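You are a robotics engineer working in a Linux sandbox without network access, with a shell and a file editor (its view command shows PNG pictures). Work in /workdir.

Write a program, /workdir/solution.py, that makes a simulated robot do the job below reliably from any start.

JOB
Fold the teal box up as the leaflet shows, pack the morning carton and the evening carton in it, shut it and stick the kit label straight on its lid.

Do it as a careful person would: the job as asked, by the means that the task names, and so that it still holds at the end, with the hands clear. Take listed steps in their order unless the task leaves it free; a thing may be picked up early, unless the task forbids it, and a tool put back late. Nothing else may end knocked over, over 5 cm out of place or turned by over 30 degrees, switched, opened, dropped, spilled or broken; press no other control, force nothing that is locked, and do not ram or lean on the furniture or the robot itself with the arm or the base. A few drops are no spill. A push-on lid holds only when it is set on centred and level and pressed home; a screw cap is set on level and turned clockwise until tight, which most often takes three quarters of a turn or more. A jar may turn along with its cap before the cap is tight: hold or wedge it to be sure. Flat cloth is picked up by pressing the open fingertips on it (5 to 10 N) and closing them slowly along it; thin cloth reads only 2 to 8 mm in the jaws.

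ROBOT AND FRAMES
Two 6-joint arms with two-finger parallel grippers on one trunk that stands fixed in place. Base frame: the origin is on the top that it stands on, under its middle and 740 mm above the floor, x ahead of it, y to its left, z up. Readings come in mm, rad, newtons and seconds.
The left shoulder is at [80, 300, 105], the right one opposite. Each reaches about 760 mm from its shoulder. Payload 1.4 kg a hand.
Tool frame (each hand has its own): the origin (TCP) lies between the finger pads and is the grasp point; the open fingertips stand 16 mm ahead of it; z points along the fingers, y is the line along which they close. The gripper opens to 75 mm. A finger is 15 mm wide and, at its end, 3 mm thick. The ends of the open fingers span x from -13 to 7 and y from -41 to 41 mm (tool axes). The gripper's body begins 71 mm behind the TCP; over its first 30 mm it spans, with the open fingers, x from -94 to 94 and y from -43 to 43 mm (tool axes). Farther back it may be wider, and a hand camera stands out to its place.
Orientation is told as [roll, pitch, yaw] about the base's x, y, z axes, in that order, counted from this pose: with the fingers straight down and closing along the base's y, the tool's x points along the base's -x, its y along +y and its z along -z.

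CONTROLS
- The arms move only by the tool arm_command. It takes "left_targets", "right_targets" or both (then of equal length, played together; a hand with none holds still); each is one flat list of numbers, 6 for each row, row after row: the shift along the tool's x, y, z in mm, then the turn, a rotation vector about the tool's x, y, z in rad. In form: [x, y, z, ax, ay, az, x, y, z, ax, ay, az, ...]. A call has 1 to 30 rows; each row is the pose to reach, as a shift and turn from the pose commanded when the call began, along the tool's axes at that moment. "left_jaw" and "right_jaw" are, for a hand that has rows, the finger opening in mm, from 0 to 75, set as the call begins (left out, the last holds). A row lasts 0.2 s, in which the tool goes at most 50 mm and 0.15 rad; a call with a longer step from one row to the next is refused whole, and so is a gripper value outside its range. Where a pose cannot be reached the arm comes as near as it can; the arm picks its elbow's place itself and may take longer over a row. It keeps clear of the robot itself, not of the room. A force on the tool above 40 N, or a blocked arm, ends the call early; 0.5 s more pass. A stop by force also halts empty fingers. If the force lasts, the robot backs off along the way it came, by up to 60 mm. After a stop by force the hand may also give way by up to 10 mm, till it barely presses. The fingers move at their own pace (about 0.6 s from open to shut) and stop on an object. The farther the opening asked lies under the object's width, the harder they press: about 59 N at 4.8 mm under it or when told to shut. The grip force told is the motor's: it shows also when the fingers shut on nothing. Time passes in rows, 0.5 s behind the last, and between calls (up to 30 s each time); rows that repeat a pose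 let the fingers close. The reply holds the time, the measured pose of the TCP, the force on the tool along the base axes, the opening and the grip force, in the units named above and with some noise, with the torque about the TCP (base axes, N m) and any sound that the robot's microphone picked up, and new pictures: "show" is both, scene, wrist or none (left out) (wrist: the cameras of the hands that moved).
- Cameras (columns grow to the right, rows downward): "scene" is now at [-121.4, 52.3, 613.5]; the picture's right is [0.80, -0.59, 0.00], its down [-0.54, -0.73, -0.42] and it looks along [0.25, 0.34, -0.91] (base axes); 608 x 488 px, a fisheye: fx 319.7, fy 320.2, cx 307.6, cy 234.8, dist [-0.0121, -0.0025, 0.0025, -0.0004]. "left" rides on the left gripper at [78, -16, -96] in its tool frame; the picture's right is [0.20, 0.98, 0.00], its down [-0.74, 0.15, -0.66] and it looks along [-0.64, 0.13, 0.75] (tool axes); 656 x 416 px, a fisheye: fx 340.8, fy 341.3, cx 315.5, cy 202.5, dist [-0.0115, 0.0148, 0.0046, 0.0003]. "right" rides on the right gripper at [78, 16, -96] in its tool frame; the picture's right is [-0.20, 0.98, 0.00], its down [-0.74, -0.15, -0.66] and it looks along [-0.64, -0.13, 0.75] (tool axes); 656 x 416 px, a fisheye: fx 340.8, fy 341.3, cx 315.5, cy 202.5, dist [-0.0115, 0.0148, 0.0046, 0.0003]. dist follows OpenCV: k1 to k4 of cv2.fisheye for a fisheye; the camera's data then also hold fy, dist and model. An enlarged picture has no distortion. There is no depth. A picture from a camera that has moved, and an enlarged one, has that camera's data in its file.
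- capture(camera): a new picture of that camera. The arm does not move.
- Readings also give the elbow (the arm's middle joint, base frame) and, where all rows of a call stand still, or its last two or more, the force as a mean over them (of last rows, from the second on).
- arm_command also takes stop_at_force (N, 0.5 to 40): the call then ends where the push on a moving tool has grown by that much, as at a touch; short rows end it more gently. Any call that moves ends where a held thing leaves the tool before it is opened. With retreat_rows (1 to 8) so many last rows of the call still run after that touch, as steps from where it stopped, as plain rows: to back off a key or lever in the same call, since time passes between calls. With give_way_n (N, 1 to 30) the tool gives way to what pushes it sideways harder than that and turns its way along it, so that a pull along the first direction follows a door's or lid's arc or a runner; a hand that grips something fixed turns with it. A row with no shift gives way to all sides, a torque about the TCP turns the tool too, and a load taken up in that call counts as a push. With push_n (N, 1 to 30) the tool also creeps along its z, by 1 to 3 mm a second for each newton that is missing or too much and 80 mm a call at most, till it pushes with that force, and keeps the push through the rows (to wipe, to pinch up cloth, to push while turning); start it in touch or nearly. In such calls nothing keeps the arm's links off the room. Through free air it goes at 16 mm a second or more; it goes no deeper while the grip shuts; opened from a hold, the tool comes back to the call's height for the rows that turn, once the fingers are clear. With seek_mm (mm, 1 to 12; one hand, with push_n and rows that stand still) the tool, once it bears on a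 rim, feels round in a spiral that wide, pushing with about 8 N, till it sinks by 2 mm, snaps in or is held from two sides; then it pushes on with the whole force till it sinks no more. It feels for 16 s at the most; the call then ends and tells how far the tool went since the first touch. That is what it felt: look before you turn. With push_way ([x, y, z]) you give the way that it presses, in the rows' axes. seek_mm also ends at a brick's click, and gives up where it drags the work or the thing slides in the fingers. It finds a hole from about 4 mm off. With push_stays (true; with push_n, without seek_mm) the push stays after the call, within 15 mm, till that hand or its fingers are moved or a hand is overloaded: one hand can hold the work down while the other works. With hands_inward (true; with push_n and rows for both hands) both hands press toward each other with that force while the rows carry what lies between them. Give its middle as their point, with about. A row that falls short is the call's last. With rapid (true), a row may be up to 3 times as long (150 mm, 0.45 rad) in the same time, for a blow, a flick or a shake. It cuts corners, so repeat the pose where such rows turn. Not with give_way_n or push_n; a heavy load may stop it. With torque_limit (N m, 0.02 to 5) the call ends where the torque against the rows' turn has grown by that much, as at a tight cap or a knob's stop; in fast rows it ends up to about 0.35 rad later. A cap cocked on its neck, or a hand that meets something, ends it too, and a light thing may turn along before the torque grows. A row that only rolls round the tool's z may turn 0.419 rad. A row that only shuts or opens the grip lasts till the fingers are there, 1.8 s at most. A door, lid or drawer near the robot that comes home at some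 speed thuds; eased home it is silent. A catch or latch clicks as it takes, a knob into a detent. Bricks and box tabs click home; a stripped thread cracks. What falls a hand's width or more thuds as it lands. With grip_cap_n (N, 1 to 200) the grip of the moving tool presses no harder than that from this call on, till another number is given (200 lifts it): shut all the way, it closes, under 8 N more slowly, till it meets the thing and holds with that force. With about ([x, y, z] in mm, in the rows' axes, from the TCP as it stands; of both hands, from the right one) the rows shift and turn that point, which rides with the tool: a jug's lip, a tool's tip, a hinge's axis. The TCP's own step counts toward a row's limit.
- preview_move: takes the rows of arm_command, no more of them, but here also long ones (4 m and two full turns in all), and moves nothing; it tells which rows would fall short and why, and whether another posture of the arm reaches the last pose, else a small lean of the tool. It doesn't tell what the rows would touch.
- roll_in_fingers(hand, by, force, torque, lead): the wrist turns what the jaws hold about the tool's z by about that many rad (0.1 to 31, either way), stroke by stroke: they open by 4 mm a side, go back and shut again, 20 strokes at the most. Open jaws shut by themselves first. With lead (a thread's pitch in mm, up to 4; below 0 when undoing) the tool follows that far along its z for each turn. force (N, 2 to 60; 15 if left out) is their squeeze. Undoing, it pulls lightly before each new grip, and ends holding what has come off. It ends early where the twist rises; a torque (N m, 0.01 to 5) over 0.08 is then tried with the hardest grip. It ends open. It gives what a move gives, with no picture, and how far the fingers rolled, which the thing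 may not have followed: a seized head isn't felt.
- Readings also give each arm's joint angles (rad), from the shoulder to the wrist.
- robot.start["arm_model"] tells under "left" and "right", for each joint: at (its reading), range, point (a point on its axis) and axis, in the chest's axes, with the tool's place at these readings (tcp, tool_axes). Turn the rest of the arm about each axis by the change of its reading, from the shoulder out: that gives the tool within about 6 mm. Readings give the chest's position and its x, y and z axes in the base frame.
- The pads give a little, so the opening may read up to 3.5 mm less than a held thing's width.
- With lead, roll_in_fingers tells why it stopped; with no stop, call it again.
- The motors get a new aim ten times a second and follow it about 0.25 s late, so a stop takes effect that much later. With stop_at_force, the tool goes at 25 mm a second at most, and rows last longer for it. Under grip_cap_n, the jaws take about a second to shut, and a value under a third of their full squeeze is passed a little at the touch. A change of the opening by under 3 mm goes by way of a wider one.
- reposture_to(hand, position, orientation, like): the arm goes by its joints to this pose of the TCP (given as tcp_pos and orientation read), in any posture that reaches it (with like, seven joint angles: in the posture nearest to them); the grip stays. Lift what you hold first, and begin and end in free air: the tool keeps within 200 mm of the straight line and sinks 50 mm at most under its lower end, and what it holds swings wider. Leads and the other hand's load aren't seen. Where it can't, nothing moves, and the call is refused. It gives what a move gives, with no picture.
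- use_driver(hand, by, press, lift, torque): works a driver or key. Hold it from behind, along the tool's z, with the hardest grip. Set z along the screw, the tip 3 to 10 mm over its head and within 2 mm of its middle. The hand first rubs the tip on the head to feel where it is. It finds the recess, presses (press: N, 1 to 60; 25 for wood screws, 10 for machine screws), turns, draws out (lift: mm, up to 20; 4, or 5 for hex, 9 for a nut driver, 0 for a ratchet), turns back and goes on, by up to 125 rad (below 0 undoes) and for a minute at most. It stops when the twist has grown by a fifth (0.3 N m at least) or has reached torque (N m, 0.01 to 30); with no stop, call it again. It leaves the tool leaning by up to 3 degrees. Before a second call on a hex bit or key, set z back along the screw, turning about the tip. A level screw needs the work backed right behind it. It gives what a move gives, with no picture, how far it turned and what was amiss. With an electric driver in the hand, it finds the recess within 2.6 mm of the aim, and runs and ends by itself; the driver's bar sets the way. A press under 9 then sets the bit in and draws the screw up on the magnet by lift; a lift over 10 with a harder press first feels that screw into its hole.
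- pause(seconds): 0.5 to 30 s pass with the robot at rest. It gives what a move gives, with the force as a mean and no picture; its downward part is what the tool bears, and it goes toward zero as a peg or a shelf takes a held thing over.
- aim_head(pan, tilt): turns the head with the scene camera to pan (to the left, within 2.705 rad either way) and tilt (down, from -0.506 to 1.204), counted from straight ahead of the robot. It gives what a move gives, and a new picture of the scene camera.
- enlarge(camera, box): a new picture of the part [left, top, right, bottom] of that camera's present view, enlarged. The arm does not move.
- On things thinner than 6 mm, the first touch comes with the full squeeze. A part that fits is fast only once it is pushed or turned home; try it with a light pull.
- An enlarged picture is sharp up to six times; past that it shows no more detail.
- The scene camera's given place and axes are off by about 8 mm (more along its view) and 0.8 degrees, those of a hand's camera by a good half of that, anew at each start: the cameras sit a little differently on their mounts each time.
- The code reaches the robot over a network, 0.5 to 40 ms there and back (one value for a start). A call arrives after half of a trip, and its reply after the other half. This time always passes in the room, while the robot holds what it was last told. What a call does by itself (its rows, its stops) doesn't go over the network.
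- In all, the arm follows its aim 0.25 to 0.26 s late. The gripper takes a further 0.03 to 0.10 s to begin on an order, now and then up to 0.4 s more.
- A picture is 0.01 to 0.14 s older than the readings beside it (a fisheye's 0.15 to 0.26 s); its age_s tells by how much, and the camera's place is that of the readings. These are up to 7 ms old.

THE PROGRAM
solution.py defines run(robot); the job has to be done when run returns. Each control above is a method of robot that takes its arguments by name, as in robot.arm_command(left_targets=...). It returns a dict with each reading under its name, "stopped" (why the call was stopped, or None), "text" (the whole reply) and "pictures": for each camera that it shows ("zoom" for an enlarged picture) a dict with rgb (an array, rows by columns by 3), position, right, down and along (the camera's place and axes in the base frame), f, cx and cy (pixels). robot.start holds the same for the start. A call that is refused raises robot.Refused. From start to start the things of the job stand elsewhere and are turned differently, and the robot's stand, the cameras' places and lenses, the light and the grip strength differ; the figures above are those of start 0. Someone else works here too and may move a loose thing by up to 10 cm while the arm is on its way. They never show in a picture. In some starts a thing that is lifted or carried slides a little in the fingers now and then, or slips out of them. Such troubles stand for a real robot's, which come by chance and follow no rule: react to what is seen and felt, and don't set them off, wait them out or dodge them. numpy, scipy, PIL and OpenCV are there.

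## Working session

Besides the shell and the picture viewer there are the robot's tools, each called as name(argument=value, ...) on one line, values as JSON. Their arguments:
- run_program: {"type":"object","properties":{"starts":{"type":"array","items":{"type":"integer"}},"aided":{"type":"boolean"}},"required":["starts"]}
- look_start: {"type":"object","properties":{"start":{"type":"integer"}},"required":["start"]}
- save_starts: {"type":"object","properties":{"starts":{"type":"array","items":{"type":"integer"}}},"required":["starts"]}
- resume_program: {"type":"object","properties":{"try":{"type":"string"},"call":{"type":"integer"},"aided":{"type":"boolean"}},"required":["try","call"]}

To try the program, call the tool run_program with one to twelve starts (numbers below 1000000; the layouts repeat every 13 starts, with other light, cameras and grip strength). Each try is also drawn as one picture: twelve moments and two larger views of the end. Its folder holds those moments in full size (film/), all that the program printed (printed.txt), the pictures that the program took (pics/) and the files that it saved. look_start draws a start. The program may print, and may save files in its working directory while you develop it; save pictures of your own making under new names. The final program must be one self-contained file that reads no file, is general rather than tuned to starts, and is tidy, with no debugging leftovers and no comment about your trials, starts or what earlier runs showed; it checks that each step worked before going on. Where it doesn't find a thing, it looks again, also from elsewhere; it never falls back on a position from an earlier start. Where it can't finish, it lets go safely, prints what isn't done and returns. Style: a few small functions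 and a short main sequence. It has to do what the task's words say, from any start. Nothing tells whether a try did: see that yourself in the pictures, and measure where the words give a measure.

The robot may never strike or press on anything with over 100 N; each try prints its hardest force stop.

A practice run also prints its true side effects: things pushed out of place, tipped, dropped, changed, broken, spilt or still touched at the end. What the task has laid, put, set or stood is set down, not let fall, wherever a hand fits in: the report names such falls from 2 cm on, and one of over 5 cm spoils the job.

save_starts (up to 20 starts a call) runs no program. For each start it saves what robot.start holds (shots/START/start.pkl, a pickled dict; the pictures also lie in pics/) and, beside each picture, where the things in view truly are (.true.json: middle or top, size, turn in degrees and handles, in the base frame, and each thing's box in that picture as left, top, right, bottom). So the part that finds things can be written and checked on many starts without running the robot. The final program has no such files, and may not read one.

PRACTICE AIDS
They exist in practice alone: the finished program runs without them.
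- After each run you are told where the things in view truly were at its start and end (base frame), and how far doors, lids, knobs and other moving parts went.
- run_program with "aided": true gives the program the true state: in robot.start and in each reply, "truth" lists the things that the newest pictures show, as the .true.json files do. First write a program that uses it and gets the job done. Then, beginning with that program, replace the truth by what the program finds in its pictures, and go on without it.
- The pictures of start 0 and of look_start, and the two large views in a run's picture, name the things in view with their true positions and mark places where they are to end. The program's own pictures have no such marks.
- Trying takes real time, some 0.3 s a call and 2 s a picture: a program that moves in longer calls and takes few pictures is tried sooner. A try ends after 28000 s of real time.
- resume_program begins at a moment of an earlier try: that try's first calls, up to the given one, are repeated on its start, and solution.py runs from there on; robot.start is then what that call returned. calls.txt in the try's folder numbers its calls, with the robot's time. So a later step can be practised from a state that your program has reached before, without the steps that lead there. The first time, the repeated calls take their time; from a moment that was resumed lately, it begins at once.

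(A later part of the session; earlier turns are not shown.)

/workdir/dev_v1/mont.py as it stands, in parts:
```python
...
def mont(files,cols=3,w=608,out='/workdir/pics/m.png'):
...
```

```bash
cd /workdir/dev; cat old2/e4.py old2/e6.py old2/e9.py; ls old2; cat main.py fake.py tf.py rig0.py use.sh
```

```text
from fold import *
from lab import *
def release_front(arm):
    arm.move(on_front(arm,78,force=6),on_front(arm,66,force=3),on_front(arm,66));arm.move(on_front(arm,66), jaw=30, rest=2);arm.move(on_front(arm,66, above=50));arm.rig.folds['front']=64;note(arm.rig,'let go')
def ears2(rig):
    worker, holder = rig.arms["left"], rig.arms["right"]
    release_front(worker);worker.park();grip_front(holder);locate(rig);rig.folds['back']=65
    fold_ear(worker, "front", lambda a: (21, 0, 90))
    fold_ear(worker, "back", lambda a: (42, 30, np.interp(a, [70, 130], [0, 80])), 158)
def rising(arm,angle, force=0, shifted=(0, 0, 0)):
    where = (88.2, -26, 1.5) + 104 * ray(X, Z, angle) + shifted
    return arm.at(where, (np.interp(angle, [20, 90], [42, 10]), angle / 3.5, (angle - 96) / 4), TIP, force * ray(X, Z, angle + 90))
def raise_side(rig):
    arm,holder=rig.arms['right'],rig.arms['left']
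    holder.park();release_front(arm);arm.park();grip_front(holder);locate(rig)
    arm.travel(rising(arm,10, shifted=32 * X + 50 * Z), jaw=1)
    holder.move(on_front(holder), on_front(holder, 72), on_front(holder, 72, lifted=55), step=12)
    arm.move(rising(arm,10, shifted=32 * X), rising(arm,10), step=14)
    rig.together(lambda a: [rising(arm,20, 0.7)] if a is arm else [on_front(holder, 72), on_front(holder, 72, force=5)], step=9)
    note(rig,'down',arm,holder)
    arm.move(*[rising(arm,angle, 0.9) for angle in range(30,95,10)])
    holder.move(on_front(holder, force=8),rest=15);note(rig,'up',arm)
    arm.move(*[rising(arm,angle) for angle in range(80,35,-10)],rising(arm,40,shifted=30*X+30*Z));note(rig,'raised')
    rig.folds['right outer']=48
    locate(rig);rig.folds['back']=65
BLADE=(-9.4,-6.5,-11.3)
def paddle(rig):
    arm,holder=rig.arms['right'],rig.arms['left']
    def on_ears(angle,push=(0,0,0),above=0): return holder.at((86,35,1.5+above)+57*ray(Y,Z,angle),(62,30,0),BLADE,push)
    release_front(holder);holder.park();locate(rig);grip_front(arm);locate(rig)
    start=rig.folds['back']+32
    holder.travel(on_ears(start,above=30),jaw=1)
    holder.move(on_ears(start,above=6),on_ears(start),on_ears(start,-4*Z),step=6);note(rig,'landed',holder,point=BLADE)
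    holder.move(*[on_ears(a,(0,0.015*(a-90),-5)) for a in np.linspace(start,126,8)],rest=1);note(rig,'dragged',holder,point=BLADE);rig.folds['back']=90
    holder.move(on_ears(128,(0,-1,-6)),on_ears(128,(0,0,-14)),rest=1);note(rig,'pressed',holder,point=BLADE)
    arm.move(on_front(arm));arm.move(on_front(arm),jaw=30,rest=2);arm.move(on_front(arm,above=50));note(rig,'left',holder,point=BLADE)
    zoom(rig,(-80,0,40),50)
def roll(rig):
    arm,holder=rig.arms['right'],rig.arms['left']
    def rolling(angle, force=0, jaw=0):
        where = (88, -8, 60.6) + 46 * ray(X, Z, angle) - 4 * ray(X, Z, angle + 90)
        return arm.at(where, (12, 28, 0), (0.5, jaw / 2, 16), force * ray(X, Z, angle + 90)-0.3*X)
    def closing(depth,lean,jaw,force=1.5,down=0):
        return arm.at((89.7+depth*np.tan(np.radians(max(0,-lean-2))),-8,60.6-depth),(lean,28,0),(0.5,-jaw/2,16),-force*X-down*Z)
    arm.travel(rising(arm,40,shifted=30*X+30*Z),jaw=1)
    arm.move(*[rising(arm,angle, 0.7) for angle in range(40,95,10)]);note(rig,'risen',arm)
    arm.move(*[rolling(a,1.4) for a in range(95,150,6)]);note(rig,'150',arm)
    arm.move(rolling(155,1.4,20),rolling(160,1.4,45),*[rolling(a,1.4,60) for a in range(165,190,4)],jaw=60);note(rig,'189',arm,point=(.5,30,16))
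    rig.folds.update({'right outer':90,'right top':90})
    arm.move(closing(13,12,46),jaw=46,rest=2);note(rig,'46',arm,point=(.5,-23,16))
    def n(t): note(rig,t+f' g{rig.state["right_gripper_force"]}',arm)
    arm.move(closing(18,12,46),rest=2);n('18')
    rig.call('pause',seconds=9);n('held')
    rig.folds['right inner']=90
    arm.move(closing(26,4,46),closing(38,-3,46,1,4),step=8);n('38')
    arm.move(closing(46,-3,38,0.5,3),jaw=38);n('38')
    try: arm.move(closing(48,-2,26,0.5,2),closing(48,-2,14,0,2),jaw=0,grip_cap_n=22,rest=4)
    except Trouble: pass
    n('shut')
    rig.call('pause',seconds=1);n('pause')
    for cap in (30,8):
        rig.call('arm_command',right_targets=[0.]*24,right_jaw=0,grip_cap_n=cap);n(f'cap {cap}')
    rig.call('arm_command',right_targets=[0.]*18,right_jaw=36,grip_cap_n=200);n('36')
def run(robot,upto=None): staged(robot,[('side1',ears2),('raise',raise_side),('paddle',paddle),('roll',roll),('end',0)],upto)
from e4 import *
from e5 import roll
def on_side(arm,back=0,lifted=0,force=0,box=None):
    T,push=arm.at((85,12,26),(0,50,0),TIP,-force*Z,shift(z=lifted)@(arm.rig.box if box is None else box))
    return shift(z=back)@T,push
def clamp(rig):
    holder,arm=rig.arms['right'],rig.arms['left']
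    rig.folds.update(back=85,front=90)
    holder.travel(on_side(holder,60),jaw=34)
    holder.move(on_side(holder),step=14)
    holder.move(on_side(holder),jaw=0,rest=5,grip_cap_n=45);note(rig,'clamped',holder)
    holder.move(on_side(holder,force=5))
    arm.move(arm.goal,shift(z=8)@arm.goal,shift(*rig.box[:3,:3]@[45*arm.side,-15,25])@arm.goal);note(rig,'left',arm)
    arm.park();locate(rig);zoom(rig)
def second(rig):
    holder,arm=rig.arms['right'],rig.arms['left']
    new=place(265,-60,np.radians(-103))
    holder.move(on_side(holder),on_side(holder,lifted=20),on_side(holder,lifted=55,box=new),step=12);rig.box=new;note(rig,'carried',holder)
    arm.travel(rising(arm,10, shifted=40 * X + 50 * Z), jaw=1)
    arm.move(rising(arm,10, shifted=40 * X), rising(arm,10), step=14);note(rig,'under',arm);zoom(rig)
    rig.together(lambda a: [rising(arm,20, 0.7)] if a is arm else [on_side(holder), on_side(holder, force=6)], step=9)
    note(rig,'down',arm,holder)
    for r in ((30,40),(50,60),(70,80,90)):
        arm.move(*[rising(arm,angle, 0.9) for angle in r]);note(rig,f'up {r}',arm)
    zoom(rig)
    arm.move(*[rising(arm,angle) for angle in range(80,35,-10)],rising(arm,40,shifted=30*X+30*Z));note(rig,'raised')
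    rig.folds['left outer']=40;locate(rig)
def roll2(rig):
    roll(rig,rig.arms['left']);rig.arms['left'].park();locate(rig);zoom(rig)
def run(robot,upto=None): staged(robot,[('clamp',clamp),('second',second),('roll2',roll2),('pack',0)],upto)
from e8 import *
from label import *
def shut(rig):
    arm,holder=rig.arms['left'],rig.arms['right']
    if rig.fake: rig.folds.update(SHUT,tuck=57);rig.folds.update({'left wing':83,'right wing':77});grip_side(holder)
    fold_wing(arm);arm.park();release_side(holder);holder.park();grip_side(arm);fold_wing(holder);holder.park();release_side(arm);arm.park();locate(rig);zoom(rig,(0,30,100),110)
def shut2(rig):
    arm,holder=rig.arms['left'],rig.arms['right']
    try: shut_lid(arm,holder)
    except Trouble as e:
        print(e,file=rig.out);arm.move(shift(*rig.box[:3,:3]@[0,-50,10])@arm.pose,shift(*rig.box[:3,:3]@[0,-60,60])@arm.pose);holder.rise(30);raise
    holder.park();arm.park();locate(rig);zoom(rig)
def press(rig):
    arm,holder=rig.arms['left'],rig.arms['right']
    if rig.fake: rig.folds.update(SHUT,tuck=90,lid=90,back=90);rig.folds.update({'left wing':90,'right wing':90})
    holder.park();arm.travel(on_label(arm,10,-35,40),jaw=1)
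    for f,t in ((4,1),(10,8)):
        arm.move(on_label(arm,10,-35,15),on_label(arm,10,-35,0,2),on_label(arm,10,-35,0,f),step=5);rig.call('pause',seconds=t);note(rig,'pressed',arm)
        arm.move(on_label(arm,10,-35),on_label(arm,10,-35,30));note(rig,'off');rig.call('pause',seconds=5);note(rig,'later')
    arm.park();locate(rig);zoom(rig)
def wz(rig,p,half=45): zoom(rig,carry(inverse(rig.box),p),half)
def see(rig,tag,*arms):
    note(rig,tag,*arms)
    if not rig.fake: print('   ',list((thing(rig.state,'kit label') or {}).values())[1:],file=rig.out,flush=True);zoom(rig,(0,0,70),70)
def label(rig):
    Lb=getattr(rig,'gauge',np.eye(4))@rig.things['feeder']@shift(y=-40,z=75)
    arm,spot,camera=take_label(rig,Lb);rig.held=arm.hand,spot,camera
    _,target,tilt=best_laying(arm,spot,camera);locate(rig)
    arm.travel(shift(z=25)@laying(target,spot,tilt,camera,1));see(rig,f'above {np.degrees(tilt)}',arm)
def lay(rig):
    hand,spot,camera=rig.held;arm=rig.arms[hand];o=arm.other
    _,target,tilt=best_laying(arm,spot,camera)
    arm.move(shift(z=8)@laying(target,spot,tilt,camera,1),step=6);see(rig,'near',arm)
    arm.move(*[laying(target,spot,tilt,camera,s) for s in np.linspace(1,0,9)],step=4);see(rig,'laid',arm)
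    o.travel(on_label(o,12,0,30),jaw=1);o.move(on_label(o,12,0,6),on_label(o,12,0),on_label(o,12,0,0,7),step=6);see(rig,'pinned',o)
    def at(y,z,jaw): return target@spot@shift(0,y,z)@pinching(tilt,camera,jaw)
    arm.move(at(0,2,12),jaw=12,rest=2);see(rig,'opened',arm)
    arm.move(at(-12,2,12),step=3);see(rig,'drawn',arm)
    arm.move(at(-35,3,12),step=3);see(rig,'drawn2',arm)
    arm.move(at(-45,30,12),step=6);see(rig,'off',arm)
def smooth(rig):
    arm=rig.arms[rig.held[0]];o=arm.other
    arm.travel(on_label(arm,14,0,30),jaw=1)
    for x in (14,25):
        arm.move(on_label(arm,x,0,5),on_label(arm,x,0,0,4),on_label(arm,x,38,0,4),on_label(arm,x,-38,0,4),on_label(arm,x,-38,5),step=10);see(rig,'stroked',arm)
    arm.rise(30);o.rise(30);arm.park();o.park();locate(rig);see(rig,'done')
def run(robot,upto=None): staged(robot,[('shut',shut),('shut2',shut2),('fail',press),('label',label),('lay',lay),('smooth',smooth),('end',0)],upto)
e1.py
e2.py
e3.py
e4.py
e5.py
e6.py
e7.py
e8.py
e9.py
t1.py
t10.py
t2.py
t3.py
t4.py
t5.py
t6.py
t7.py
t8.py
t9.py
from fold import *
from lab import *
import lay
def cal(rig):
    survey(rig);B=rig.box
    if rig.fake:
        if not os.environ.get('LAY'): rig.box=working_place(rig);return
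        Arm.look=lambda a:None;lay.sight_blank=lay.sight_fingertips=lambda *a:None;lay.fit_errors=lambda s,t,B:({h:ERROR_MEAN for h in SIDE},B,0)
    calibrate(rig);rig.gauge=rig.box@inverse(B)
def run(robot,upto=None):
    staged(robot,[('cal',cal),('lay',lay_out),('back',bend_back),('front1',bend_front),('back2',raise_back),('ears',ears),('side1',side1),('end',lambda r:0)],upto)
"""kinematic stand-in for the robot: python3 fake.py MOD STARTS [FROM] ; reports limits, steps and near misses per note()"""
import sys,os,pickle,importlib,numpy as np
from geo import *
os.environ['FAKE']='1'
FIX=[('table',np.eye(4),blk((-300,900),(-900,900),(-50,0))),('pole',np.eye(4),cyl((0,0,0),(0,0,600),22)),('polefoot',np.eye(4),cyl((0,0,0),(0,0,40),50))]+[(n,shift(60,y),cyl((0,0,0),(0,0,100),42)) for n,y in (('footL',300),('footR',-300))]
SHAPE={'feeder':blk((-60,60),(-59,59),(0,75)),'morning':blk((-46,46),(-22,22),(0,17)),'evening':blk((-46,46),(-22,22),(0,17))}
D=Dist(FIX+[(n,np.eye(4),v) for n,v in SHAPE.items()])
BOX=int(os.environ.get('BOX',0));DRAW=os.environ.get('DRAW','').split(',');IMS=[]
class Refused(Exception): pass
class Fake:
    Refused=Refused
    def __init__(s,no):
        s.start=pickle.load(open(f'/workdir/shots/{no%13}/start.pkl','rb'));s.st=dict(s.start);s.T={h:rpy_pose(s.st[h+'_tcp_pos'],s.st[h+'_orientation']) for h in SIDE};s.n=0;s.t=0;s.bad={};s.no=no
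    def flag(s,k,v): s.bad[k]=min(v,s.bad.get(k,99))
    def pieces(s): return [arm_pieces(h,joints(h,s.T[h]),s.st[h+'_gripper_width']) for h in SIDE]
    def report(s,tag):
        if s.bad: print(f'{s.no} [{s.n}] {tag}:',', '.join(f'{k} {v:.2g}' for k,v in sorted(s.bad.items(),key=lambda x:x[1])[:7]))
        s.bad={}
        if any(d and tag.startswith(d) for d in DRAW):
            B=s.rig.box;ps=s.true()[0]+s.true()[1]+box_pieces(B,s.rig.folds)+s.things()+FIX[1:]
            for e in ((60,-330,420),(0,420,330)):
                im=draw(ps,eye(carry(B,e),carry(B,[0,0,60])),f=520)[0];cv2.putText(im,tag,(4,14),0,.5,(200,0,0));IMS.append(im)
    def things(s): return [(n,T,SHAPE[n]) for n,T in s.rig.things.items() if n in SHAPE]
    def true(s,i=-1):
        return [arm_pieces(h,joints(h,a.log[i][0]) if getattr(a,'log',0) else joints(h,a.goal),s.st[h+'_gripper_width']) for h,a in s.rig.arms.items()]
    def set(s,h,T):
        s.T[h]=T;s.st=dict(s.st);T=forward(h,s.rig.arms[h].wanted);s.st[h+'_tcp_pos']=T[:3,3];s.st[h+'_orientation']=pose_rpy(T)
    def reposture_to(s,hand,position,orientation):
        s.n+=1;s.t+=1.3;s.set(hand,rpy_pose(position,orientation));return s.st
    def arm_command(s,**k):
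        s.n+=1;n=max(len(k.get(h+'_targets',[])) for h in SIDE)//6
        for h in SIDE:
            if h+'_jaw' in k: s.st[h+'_gripper_width']=k[h+'_jaw']
        for i in range(n):
            P=s.true(i)
            for d,a,b in D.near(*P,5)[:1]: s.flag('ARMS '+a[:3]+'/'+b[:3],d)
            C=[arm_pieces(h,joints(h,s.T[h]@from_row(np.array(k[h+'_targets'][6*i:6*i+6])) if h+'_targets' in k else s.T[h]),s.st[h+'_gripper_width']) for h in SIDE]
            for d,a,b in D.near(*C,2)[:1]: s.flag('GUARD '+a[:3]+'/'+b[:3],d)
            for h,p in zip(SIDE,P):
                if h+'_targets' not in k: continue
                T=s.rig.arms[h].log[i][0];m=margin(h,T)
                if m<.06: q=joints(h,T);s.flag(f'LIMIT {h} J{1+np.minimum(q-LOW,HIGH-q).argmin()}',m)
                for d,a,b in D.near(p[3:],FIX+s.things()+p[:1],8):
                    if not (b=='table' and a[1]=='f' and a[3] in '01'): s.flag(a[:4]+'/'+b,d)
                if BOX:
                    for d,a,b in D.near(p[3:],box_pieces(s.rig.box,s.rig.folds),2):
                        if not (a[1]=='f' and a[3]=='0' and BOX==1): s.flag(a[:3]+'/'+b,d)
        for h in SIDE:
            if h+'_targets' in k:
                P=[s.T[h]@from_row(r) for r in np.reshape(k[h+'_targets'],(-1,6))]
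                for a,b in zip([s.T[h]]+P,P):
                    r=to_row(inverse(a)@b)
                    if np.linalg.norm(r[:3])>50 or np.linalg.norm(r[3:])>.15: s.flag('STEP '+h,-np.linalg.norm(r[3:]))
                s.set(h,P[-1]);s.rig.arms[h].log=None
        s.t+=.2*n+.5;return s.st
    def pause(s,seconds): s.n+=1;s.t+=seconds;return s.st
    def aim_head(s,**k): s.n+=1;return s.st
    def capture(s,**k): s.n+=1;return s.st
    def enlarge(s,**k): s.n+=1;return dict(s.st,pictures={'zoom':s.start['pictures']['scene']})
if __name__=='__main__':
    import rig
    rows=rig.Arm.rows
    def logged(a,path): a.log=path;return rows(a,path)
    rig.Arm.rows=logged
    m=importlib.import_module(sys.argv[1])
    for no in (range(13) if sys.argv[2]=='all' else map(int,sys.argv[2].split(','))):
        os.makedirs(f'/tmp/fake_start{no}',exist_ok=True);os.chdir(f'/tmp/fake_start{no}')
        f=Fake(no)
        try: m.run(f,*sys.argv[3:4])
        except rig.Trouble as e: print('TROUBLE',e)
        f.report('end');print(no,'calls',f.n,'time',round(f.t),'box',place_of(f.rig.box))
    if IMS:
        from mont import mont;mont(IMS,4,400)
"""fake-run wrapper: TF='mod:f1,f2' FOLDS='{...}' python3 fake.py tf 10"""
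from fold import *
from lab import *
import importlib
def run(robot,upto=None):
    m,fs=os.environ['TF'].split(':');m=importlib.import_module(m)
    def start(rig):
        survey(rig);rig.box=place(*eval(os.environ.get('AT','(253,0,-90)'))*np.array([1,1,np.pi/180]));rig.folds=eval(os.environ.get('FOLDS','{}'))
        if os.environ.get('GRIP'): grip_front(rig.arms[os.environ['GRIP']])
    staged(robot,[('start',start)]+[(f,getattr(m,f)) for f in fs.split(',')])
import re, cv2, pickle, time, numpy as np
from kin import *
np.set_printoptions(precision=2,suppress=True,linewidth=170)
class Rec:
    """wraps the robot and records every call"""
    def __init__(s,robot):
        s.r=robot; s.start=robot.start; s.Refused=robot.Refused; s.f=open('log.pkl','wb'); s.n=0; s.last=robot.start
        s.dump('start',{},robot.start)
    def dump(s,name,kw,r):
        r2=dict(r); r2['pictures']={c:{k:v for k,v in p.items() if k!='rgb'} for c,p in r.get('pictures',{}).items()}
        for c,p in r.get('pictures',{}).items(): r2['pictures'][c]['png']=cv2.imencode('.png',p['rgb'])[1]
        pickle.dump((s.n,name,kw,r2,time.time()),s.f); s.f.flush()
    def __getattr__(s,name):
        if name=='report': raise AttributeError
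        def call(**kw):
            s.n+=1
            r=getattr(s.r,name)(**kw); s.dump(name,kw,r); s.last=r
            for l in r['text'].splitlines():
                if name not in ('enlarge','capture') and not re.match(r'(left_|right_|chest|head pan|clock|stops so|\w+ joints allow|picture|truth)',l): s.__dict__.setdefault('heard',[]).append(f'<{s.n}:{l[:110]}>')
            return r
        return call
def project(p,P):
    d=(np.asarray(P,float)-p['position'])@np.array([p['right'],p['down'],p['along']]).T
    if p.get('model')=='fisheye':
        r=np.hypot(d[...,0],d[...,1]); th=np.arctan2(r,d[...,2]); k=p['dist']
        g=th*(1+k[0]*th**2+k[1]*th**4+k[2]*th**6+k[3]*th**8)/np.maximum(r,1e-9)
    else: g=1/d[...,2]
    return np.stack([p['cx']+p['f']*g*d[...,0],p['cy']+p.get('fy',p['f'])*g*d[...,1]],-1)
#!/bin/sh
# use.sh MOD [UPTO]: points solution.py at dev/MOD.py and gathers the saved stages
printf 'import sys; sys.path.insert(0,"/workdir/dev")\nimport %s\ndef run(robot): %s.run(robot,"%s")\n' $1 $1 $2 > /workdir/solution.py
for f in /workdir/runs/*/*.save; do [ -f $f ] && cp -u $f /workdir/dev/saves/$(echo $f | sed 's/.*start\([0-9]*\)[^/]*\/\(.*\).save/\1_\2.pkl/'); done; true
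```

```bash
cd /workdir/dev; cat geo.py v1.py v2.py old2/e7.py old2/e8.py ana.py show.py calls.py mont.py
```

```text
"""convex-piece model of the arms and the box, a z-buffer renderer and distances"""
import numpy as np, cv2, mujoco
from scipy.spatial import ConvexHull
from box import *
def blk(x,y,z): return np.array([(a,b,c) for a in x for b in y for c in z],float)
def cyl(a,b,r,n=14):
    a,b=np.array(a,float),np.array(b,float);d=unit(b-a);u=unit(np.cross(d,[.3,.5,.8]));v=np.cross(d,u)
    return np.array([e+r*(np.cos(t)*u+np.sin(t)*v) for e in (a,b) for t in np.arange(n)*2*np.pi/n])
SEC=[(16,-5,5.8,0,1.8),(-11,-30,6,0.6,6.6),(-32,-50,6.3,2,15),(-48,-72,6.5,3,21.5),(-58,-94,6.6,3.5,25),(-66,-95,6.6,3.5,25)]
FINGER=[np.array([(x,y,z) for z,x0,x1,y0,y1 in SEC[i:i+2] for x in (x0,x1) for y in (y0,y1)],float) for i in range(5)]
def parts(h):
    s=SIDE[h];c=np.array([78.3,-16.3*s,-96.8]);C=aim(c,[-.642,.134*s,.755],[.204*s,.979,0])
    return {0:[('upper',np.r_[cyl((0,-32,0),(0,32,0),33),cyl((0,-32,264),(0,32,264),33)])],
     1:[('elbow',np.r_[cyl((0,-46,0),(0,46,0),34),blk((40,70),(-42,42),(35,85))]),('fore',np.r_[blk((70,),(-27,27),(35,85)),cyl((245,-34,60),(245,34,60),31)])],
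     2:[('w4',blk((-10,45),(-36,36),(-10,60))),('m5',cyl((74,0,33),(74,0,92),31))],
     3:[('m6',cyl((-32,0,0),(34,0,0),31))],
     4:[('motor',cyl((-44,0,-150),(-44,0,-88),29)),('plate',blk((-95,6.5),(-43,43),(-90,-66))),('lump',blk((-93,-73),(-15,15),(-112,-90))),('stalk',cyl((-18,-4*s,-126),(80,-17*s,-114),6,6)),('cam',carry(C,blk((-12,12),(-12,12),(-26,-2))))]}
def arm_pieces(h,q,w):
    F=links(h,q);o=[(h[0].upper()+n,F[i],v) for i,ps in PARTS[h].items() for n,v in ps]
    for s in (1,-1): o+=[(f"{h[0].upper()}f{'+-'[s<0]}{i}",F[4]@shift(y=s*w/2),v*[1,s,1]) for i,v in enumerate(FINGER)]
    return o
PARTS={h:parts(h) for h in SIDE}
PV={n:np.array([(x,y,z) for x,y in P[3] for z in (0,3)],float) for n,P in PANELS.items()}
def box_pieces(B,A): return [(n,B@F,PV[n]) for n,F in panel_frames(A).items()]
class Dist:
    def __init__(s,extra=()):
        ps=arm_pieces('left',np.ones(6),0)+arm_pieces('right',np.ones(6),0)+box_pieces(np.eye(4),{})+list(extra);s.id={p[0]:i for i,p in enumerate(ps)}
        x='<mujoco><asset>'+''.join(f'<mesh name="m{i}" vertex="{" ".join(map(str,p[2].ravel()/100))}"/>' for i,p in enumerate(ps))+'</asset><worldbody>'+''.join(f'<body mocap="true"><geom type="mesh" mesh="m{i}"/></body>' for i in range(len(ps)))+'</worldbody></mujoco>'
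        s.m=mujoco.MjModel.from_xml_string(x);s.d=mujoco.MjData(s.m)
    def put(s,ps):
        I=[s.id[p[0]] for p in ps];T=np.array([p[1] for p in ps]);s.d.mocap_pos[I]=T[:,:3,3]/100;s.d.mocap_quat[I]=Rotation.from_matrix(T[:,:3,:3]).as_quat()[:,[3,0,1,2]];return np.array(I)
    def near(s,a,b,far=30):
        I,J=s.put(a),s.put(b);mujoco.mj_kinematics(s.m,s.d);P,r=s.d.geom_xpos,s.m.geom_rbound;o=[]
        for i,j in zip(*np.nonzero(np.linalg.norm(P[I,None]-P[J],axis=2)-r[I,None]-r[J]<far/100)):
            d=mujoco.mj_geomDistance(s.m,s.d,I[i],J[j],far/100,None)*100
            if d<far-1e-6 and d!=0: o.append((round(d,1),a[i][0],b[j][0]))
        return sorted(o)
HULL={}
def draw(ps,C,size=(500,400),f=900,proj=None,bg=None):
    W,H=size;Z=np.zeros((H,W),np.float32);im=np.full((H,W,3),225,np.uint8) if bg is None else bg.copy();ID=np.zeros((H,W),np.int32);I=inverse(C)
    for k,(n,T,v) in enumerate(ps):
        if n not in HULL: hl=ConvexHull(v);HULL[n]=(hl.simplices,hl.equations[:,:3])
        M=I@T;p=carry(M,v)
        if p[:,2].min()<15: continue
        uv=p[:,:2]/p[:,2:]*f+[W/2,H/2] if proj is None else proj(carry(T,v))
        col=np.array((60,190,180) if n in PANELS else (230,140,110) if n[0]=='L' else (130,140,240) if n[0]=='R' else (220,220,120))
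        for t,N in zip(HULL[n][0],HULL[n][1]@M[:3,:3].T):
            if N@p[t[0]]>=0: continue
            q=uv[t];x0,y0=np.maximum(np.floor(q.min(0)).astype(int),0);x1,y1=np.minimum(np.ceil(q.max(0)).astype(int)+1,[W,H]);A=np.c_[q,np.ones(3)]
            if x1<=x0 or y1<=y0 or abs(np.linalg.det(A))<.5: continue
            m=np.zeros((y1-y0,x1-x0),np.uint8);cv2.fillConvexPoly(m,((q-[x0,y0])*16).astype(np.int32),1,8,4)
            c=np.linalg.solve(A,1/p[t,2]);z=np.minimum(c[0]*np.arange(x0,x1)+c[1]*np.arange(y0,y1)[:,None]+c[2],(1/p[t,2]).max());m=(m>0)&(z>Z[y0:y1,x0:x1])
            Z[y0:y1,x0:x1][m]=z[m];im[y0:y1,x0:x1][m]=col*(.45+.55*abs(N@unit([-.35,-.6,-.7])));ID[y0:y1,x0:x1][m]=k+1
    e=(ID!=np.roll(ID,1,0))|(ID!=np.roll(ID,1,1));im[e]=im[e]*.5
    return im,ID
def eye(p,at): z=unit(np.array(at,float)-p);return aim(p,z,np.cross(z,[0,0,1]) if abs(z[2])<.999 else [0,-1,0])
from see import *
from ana import load,lp,truebox,mont
import time,sys
np.set_printoptions(precision=1,suppress=True,linewidth=200)
LONG={'front wall':'front','back wall':'back','tuck flap':'tuck','outer wall':'outer','wall top':'top','inner wall':'inner','lid wing':'wing'}
def pname(n):
    n=n.replace('teal box ','')
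    for a,b in LONG.items(): n=n.replace(a,b)
    return n
def angles(r): return {pname(t['name']):t['now'] for t in r.get('truth',[]) if 'now' in t and t['name'].startswith('teal')}
def overlay(v,B,F,reach=2.5,w=450):
    im=v.rgb.copy();C=inverse(B)@v.pose
    for u in visible_edges(v,C,F)[2]: cv2.circle(im,(int(u[0]*16),int(u[1]*16)),20,(255,0,0),-1,8,4)
    for u in find_edges(v,C,F,reach)[0][2]: cv2.circle(im,(int(u[0]*16),int(u[1]*16)),20,(255,255,0),-1,8,4)
    return cv2.resize(im,(w,w*im.shape[0]//im.shape[1]),interpolation=cv2.INTER_AREA)
if __name__=='__main__':
    L=load('17_10');E=[]
    for n in L:
        if L[n]['name']=='aim_head':
            v=View(lp(L[n]));B=truebox(L[n]);s=sight_blank(v,B)
            if s: E.append(to_row(inverse(v.pose)@B@s[0]));print(n,E[-1]*[1,1,1,1e3,1e3,1e3])
    err=from_row(E[-1]);F={};ims=[];r=np.random.default_rng(0)
    for run,upto in ((22,135),(27,148),(28,179),(33,220),(34,240),(45,263),(46,282),(50,318),(51,336),(52,406),(57,450),(58,466)):
        L=load(run)
        for n in L:
            if n>upto: break
            F.update(angles(L[n]))
            try: B=truebox(L[n])
            except: pass
            if L[n]['name']=='enlarge':
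                v=View(lp(L[n]),err);t=time.time();G={k:a+r.normal(0,4)*(abs(a)>10) for k,a in F.items()};G['back']+=r.normal(0,8)
                B2,F2,q=fit_box(v,B@place(*r.normal(0,1,3)*[6,6,.04]),G,{'back':(0,100)})
                print(run,n,f'{time.time()-t:.2f}s q{q:.2f}',place_of(inverse(B)@B2)*[1,1,57.3],{k:round(F2[k]-a) for k,a in F.items() if abs(F2[k]-a)>3})
                ims.append(overlay(v,B2,F2));cv2.putText(ims[-1],f'{run}/{n}',(3,14),0,.5,(255,255,0))
    mont(ims[-12:],4,450)
from lab import *
import pickle
for no in range(13):
    s=pickle.load(open(f'/workdir/shots/{no}/start.pkl','rb'));v=View(s['pictures']['scene']);B,T=truths(no);T['blank']=B;T['label']=T['feeder']@shift(y=-40);o=f'{no}'
    t=time.time()
    for name,top in TOPS.items():
        span, cell = (350, 7) if name == "blank" else (700, 4)
        r = match(v, name, shift(150, 0, top), span, range(0, 360, 10), cell)
        f=match(v, name, r[1], 15, range(-8, 9, 2), cell / 2);o+=f' | {name[:3]} {r[0]:.2f} {f[0]:.2f} {np.round(place_of(inverse(T[name])@f[1])*[1,1,57.3]).astype(int)}'
    print(o,round(time.time()-t,1))
from side import *
from lab import *
def again(rig):
    arm,holder=rig.arms['left'],rig.arms['right'];rig.folds.update({'left outer':52,'left top':53,'left inner':64})
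    grip_side(holder);locate(rig);roll_over(arm);seat_tab(arm);arm.park();release_side(holder);holder.park();locate(rig);zoom(rig)
def run(robot,upto=None): staged(robot,[('pack',again),('pack2',0)],upto)
from lid import *
from lab import *
SHUT={'front':85,'back':85,**{f'{s} {p}':90 for s in SIDE for p in ('outer','top','inner','front ear','back ear')}}
def free(rig):
    arm,holder=rig.arms['left'],rig.arms['right'];rig.folds.update(SHUT)
    def on_top(height, force=0): return arm.at((80.5, -5, height), (66, 25, 0), (-4, -4.3, 2), (0.1 * force, 0, -force))
    arm.move(arm.goal,jaw=30,rest=3,grip_cap_n=200);arm.rise(70);holder.move(on_side(holder,force=8))
    arm.travel(on_top(85), jaw=1)
    arm.move(on_top(70), on_top(63, 2), on_top(62, 14), step=5, rest=4);note(rig,'pressed',arm)
    arm.move(on_top(63), on_top(85));arm.park();release_side(holder);holder.park();locate(rig);zoom(rig)
def packs(rig):
    rig.folds.update(SHUT)
    if not rig.fake: a=rig.arms['right'];a.rise(60,jaw=75,grip_cap_n=200);rig.things['morning']=rig.gauge@tplace(thing(rig.state,'morning carton'))
    pack(rig,'morning',3);locate(rig);zoom(rig);pack(rig,'evening',20);locate(rig);zoom(rig)
    if not rig.fake: print([(t['centre'],t['yaw'],t['tilt']) for t in rig.state['truth'] if 'carton' in t['name']],file=rig.out)
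def wing1(rig):
    arm,holder=rig.arms['right'],rig.arms['left'];rig.folds.update(SHUT)
    grip_side(holder);fold_wing(arm);arm.park();release_side(holder);holder.park();locate(rig)
def wing2(rig):
    arm,holder=rig.arms['left'],rig.arms['right']
    grip_side(holder);fold_wing(arm)
def tuck(rig):
    arm,holder=rig.arms['left'],rig.arms['right']
    fold_tuck(arm);arm.park();locate(rig);zoom(rig,(0,30,100),110)
def run(robot,upto=None): staged(robot,[('fail',packs),('wing1',wing1),('wing2',wing2),('tuck',tuck),('shut',0)],upto)
import sys,glob,pickle,json,numpy as np,cv2
sys.path.insert(0,'/workdir/dev')
from PIL import Image
from kin import *
from rig0 import project
from mont import mont
def rundir(run):
    a=str(run).split("_"); return sorted(glob.glob(f"/workdir/runs/{int(a[0]):03d}_"+(f"start{a[1]}" if len(a)>1 else "*")))[0]
def load(run):
    out={}
    with open(rundir(run)+'/log.pkl','rb') as f:
        while True:
            try: n,name,kw,r,t=pickle.load(f)
            except EOFError: break
            r['name']=name;r['kw']=kw;r['t']=t;out[n]=r
    return out
def pic(run,n,cam=None):
    f=sorted(glob.glob(f'{rundir(run)}/pics/{n:03d}_{cam or "*"}.png'))[0]
    p=json.load(open(f[:-3]+'json'));p={k:(np.array(v) if isinstance(v,list) else v) for k,v in p.items()};p['rgb']=np.array(Image.open(f).convert('RGB'));return p
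def tool(r,h): return rpy_pose(r[h+'_tcp_pos'],r[h+'_orientation'])
def ortho(p,T,xr,yr,s=3,grid=10):
    xs=np.arange(xr[0],xr[1],1/s);ys=np.arange(yr[1],yr[0],-1/s)
    X,Y=np.meshgrid(xs,ys);uv=project(p,carry(T,np.stack([X,Y,0*X],-1))).astype(np.float32)
    im=cv2.remap(p['rgb'],uv[...,0],uv[...,1],cv2.INTER_CUBIC)
    if grid:
        o=im.copy()
        for x in range(int(np.ceil(xr[0]/grid))*grid,xr[1],grid):
            u=int((x-xr[0])*s);cv2.line(o,(u,0),(u,len(ys)),(255,0,0) if x%(5*grid)==0 else (255,255,0),1)
        for y in range(int(np.ceil(yr[0]/grid))*grid,yr[1],grid):
            v=int((yr[1]-y)*s);cv2.line(o,(0,v),(len(xs),v),(255,0,0) if y%(5*grid)==0 else (255,255,0),1)
        im=cv2.addWeighted(im,.75,o,.25,0)
        for x in range(int(np.ceil(xr[0]/grid/5))*grid*5,xr[1],grid*5): cv2.putText(im,str(x),(int((x-xr[0])*s)+2,12),0,.4,(255,0,255))
        for y in range(int(np.ceil(yr[0]/grid/5))*grid*5,yr[1],grid*5): cv2.putText(im,str(y),(2,int((yr[1]-y)*s)-2),0,.4,(255,0,255))
    return im

def lp(r,cam=None):
    c=cam or list(r['pictures'])[0]; p=dict(r['pictures'][c]); p['rgb']=cv2.imdecode(p['png'],1); return p
def truebox(r):
    t=[x for x in r['truth'] if x['name']=='teal box'][0]
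    return shift(*t['centre'][:2],0)@turn('z',np.radians(t['yaw']))
"""show.py RUN COLS WIDTH calls... : pictures of these calls from the run's log -> pics/m.png"""
from ana import *
L=load(sys.argv[1]);ims=[]
for a in sys.argv[4:] or [n for n in L if L[n]['name'] in ('enlarge','capture')]:
    n=int(a);im=lp(L[n])['rgb'].copy();w=int(sys.argv[3]);im=cv2.resize(im,(w,im.shape[0]*w//im.shape[1]),interpolation=cv2.INTER_AREA);cv2.putText(im,str(n),(3,14),0,.5,(255,255,0));ims.append(im)
mont(ims,int(sys.argv[2]),int(sys.argv[3]))
"""calls.py RUN A B: truth and forces per call"""
from ana import *
from lab import tline
L=load(sys.argv[1])
for n in range(int(sys.argv[2]),int(sys.argv[3])+1):
    r=L[n]
    if 'left_force' in r: print(n,r['name'],r['clock'],*[f"{h[0]}:{np.round(r[h+'_tcp_pos'])} F{r[h+'_force']} w{r[h+'_gripper_width']}" for h in SIDE],tline(r),r['stopped'] or '')
import sys,glob,os
from PIL import Image,ImageDraw
def mont(files,cols=3,w=608,out='/workdir/pics/m.png'):
    ims=[Image.open(f).convert('RGB') if isinstance(f,str) else Image.fromarray(f) for f in files]
    ims=[i.resize((w,int(i.height*w/i.width)),Image.LANCZOS) for i in ims]
    rows=[ims[i:i+cols] for i in range(0,len(ims),cols)]
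    W=Image.new('RGB',(w*min(cols,len(ims)),sum(max(i.height for i in r) for r in rows)));y=0;k=0
    for r in rows:
        for j,i in enumerate(r):
            if isinstance(files[k],str): ImageDraw.Draw(i).text((3,3),os.path.basename(files[k]),fill=(255,255,0))
            W.paste(i,(j*w,y));k+=1
        y+=max(i.height for i in r)
    g=float(os.environ.get('G',1))
    if g!=1: W=W.point(lambda v:255*(v/255)**g)
    W.save(out)
if __name__=='__main__':
    run,cols,w=sys.argv[1:4]
    from ana import rundir; d=rundir(run)
    fs=[]
    for a in sys.argv[4:]:
        if '-' in a:
            lo,hi=a.split('-')
            for i in range(int(lo),int(hi)+1): fs+=sorted(glob.glob(f'{d}/pics/{i:03d}_*.png'))
        elif a.isdigit(): fs+=sorted(glob.glob(f'{d}/pics/{int(a):03d}_*.png'))
        else: fs+=sorted(glob.glob(f'{d}/{a}'))
    mont(fs,int(cols),int(w))
```

View /workdir/start0/pics/000_scene.png

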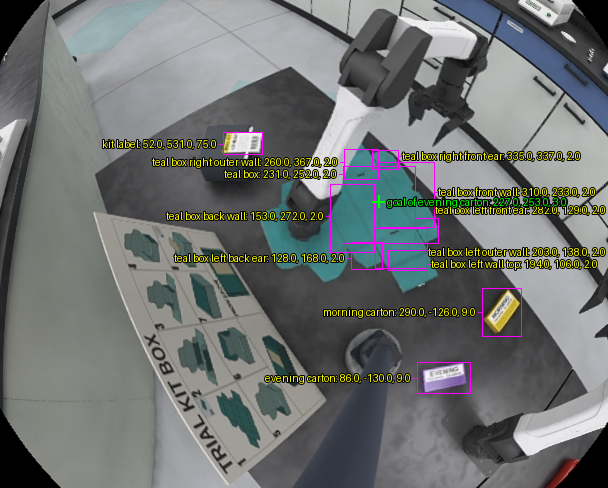

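```bash
cd /workdir/dev; python3 -c "
from mont import mont
mont([f'/workdir/shots/{n}/pics/000_scene.png' for n in (4,6,11,1,2,8)],3,608)"
```

```text
(no output)
```

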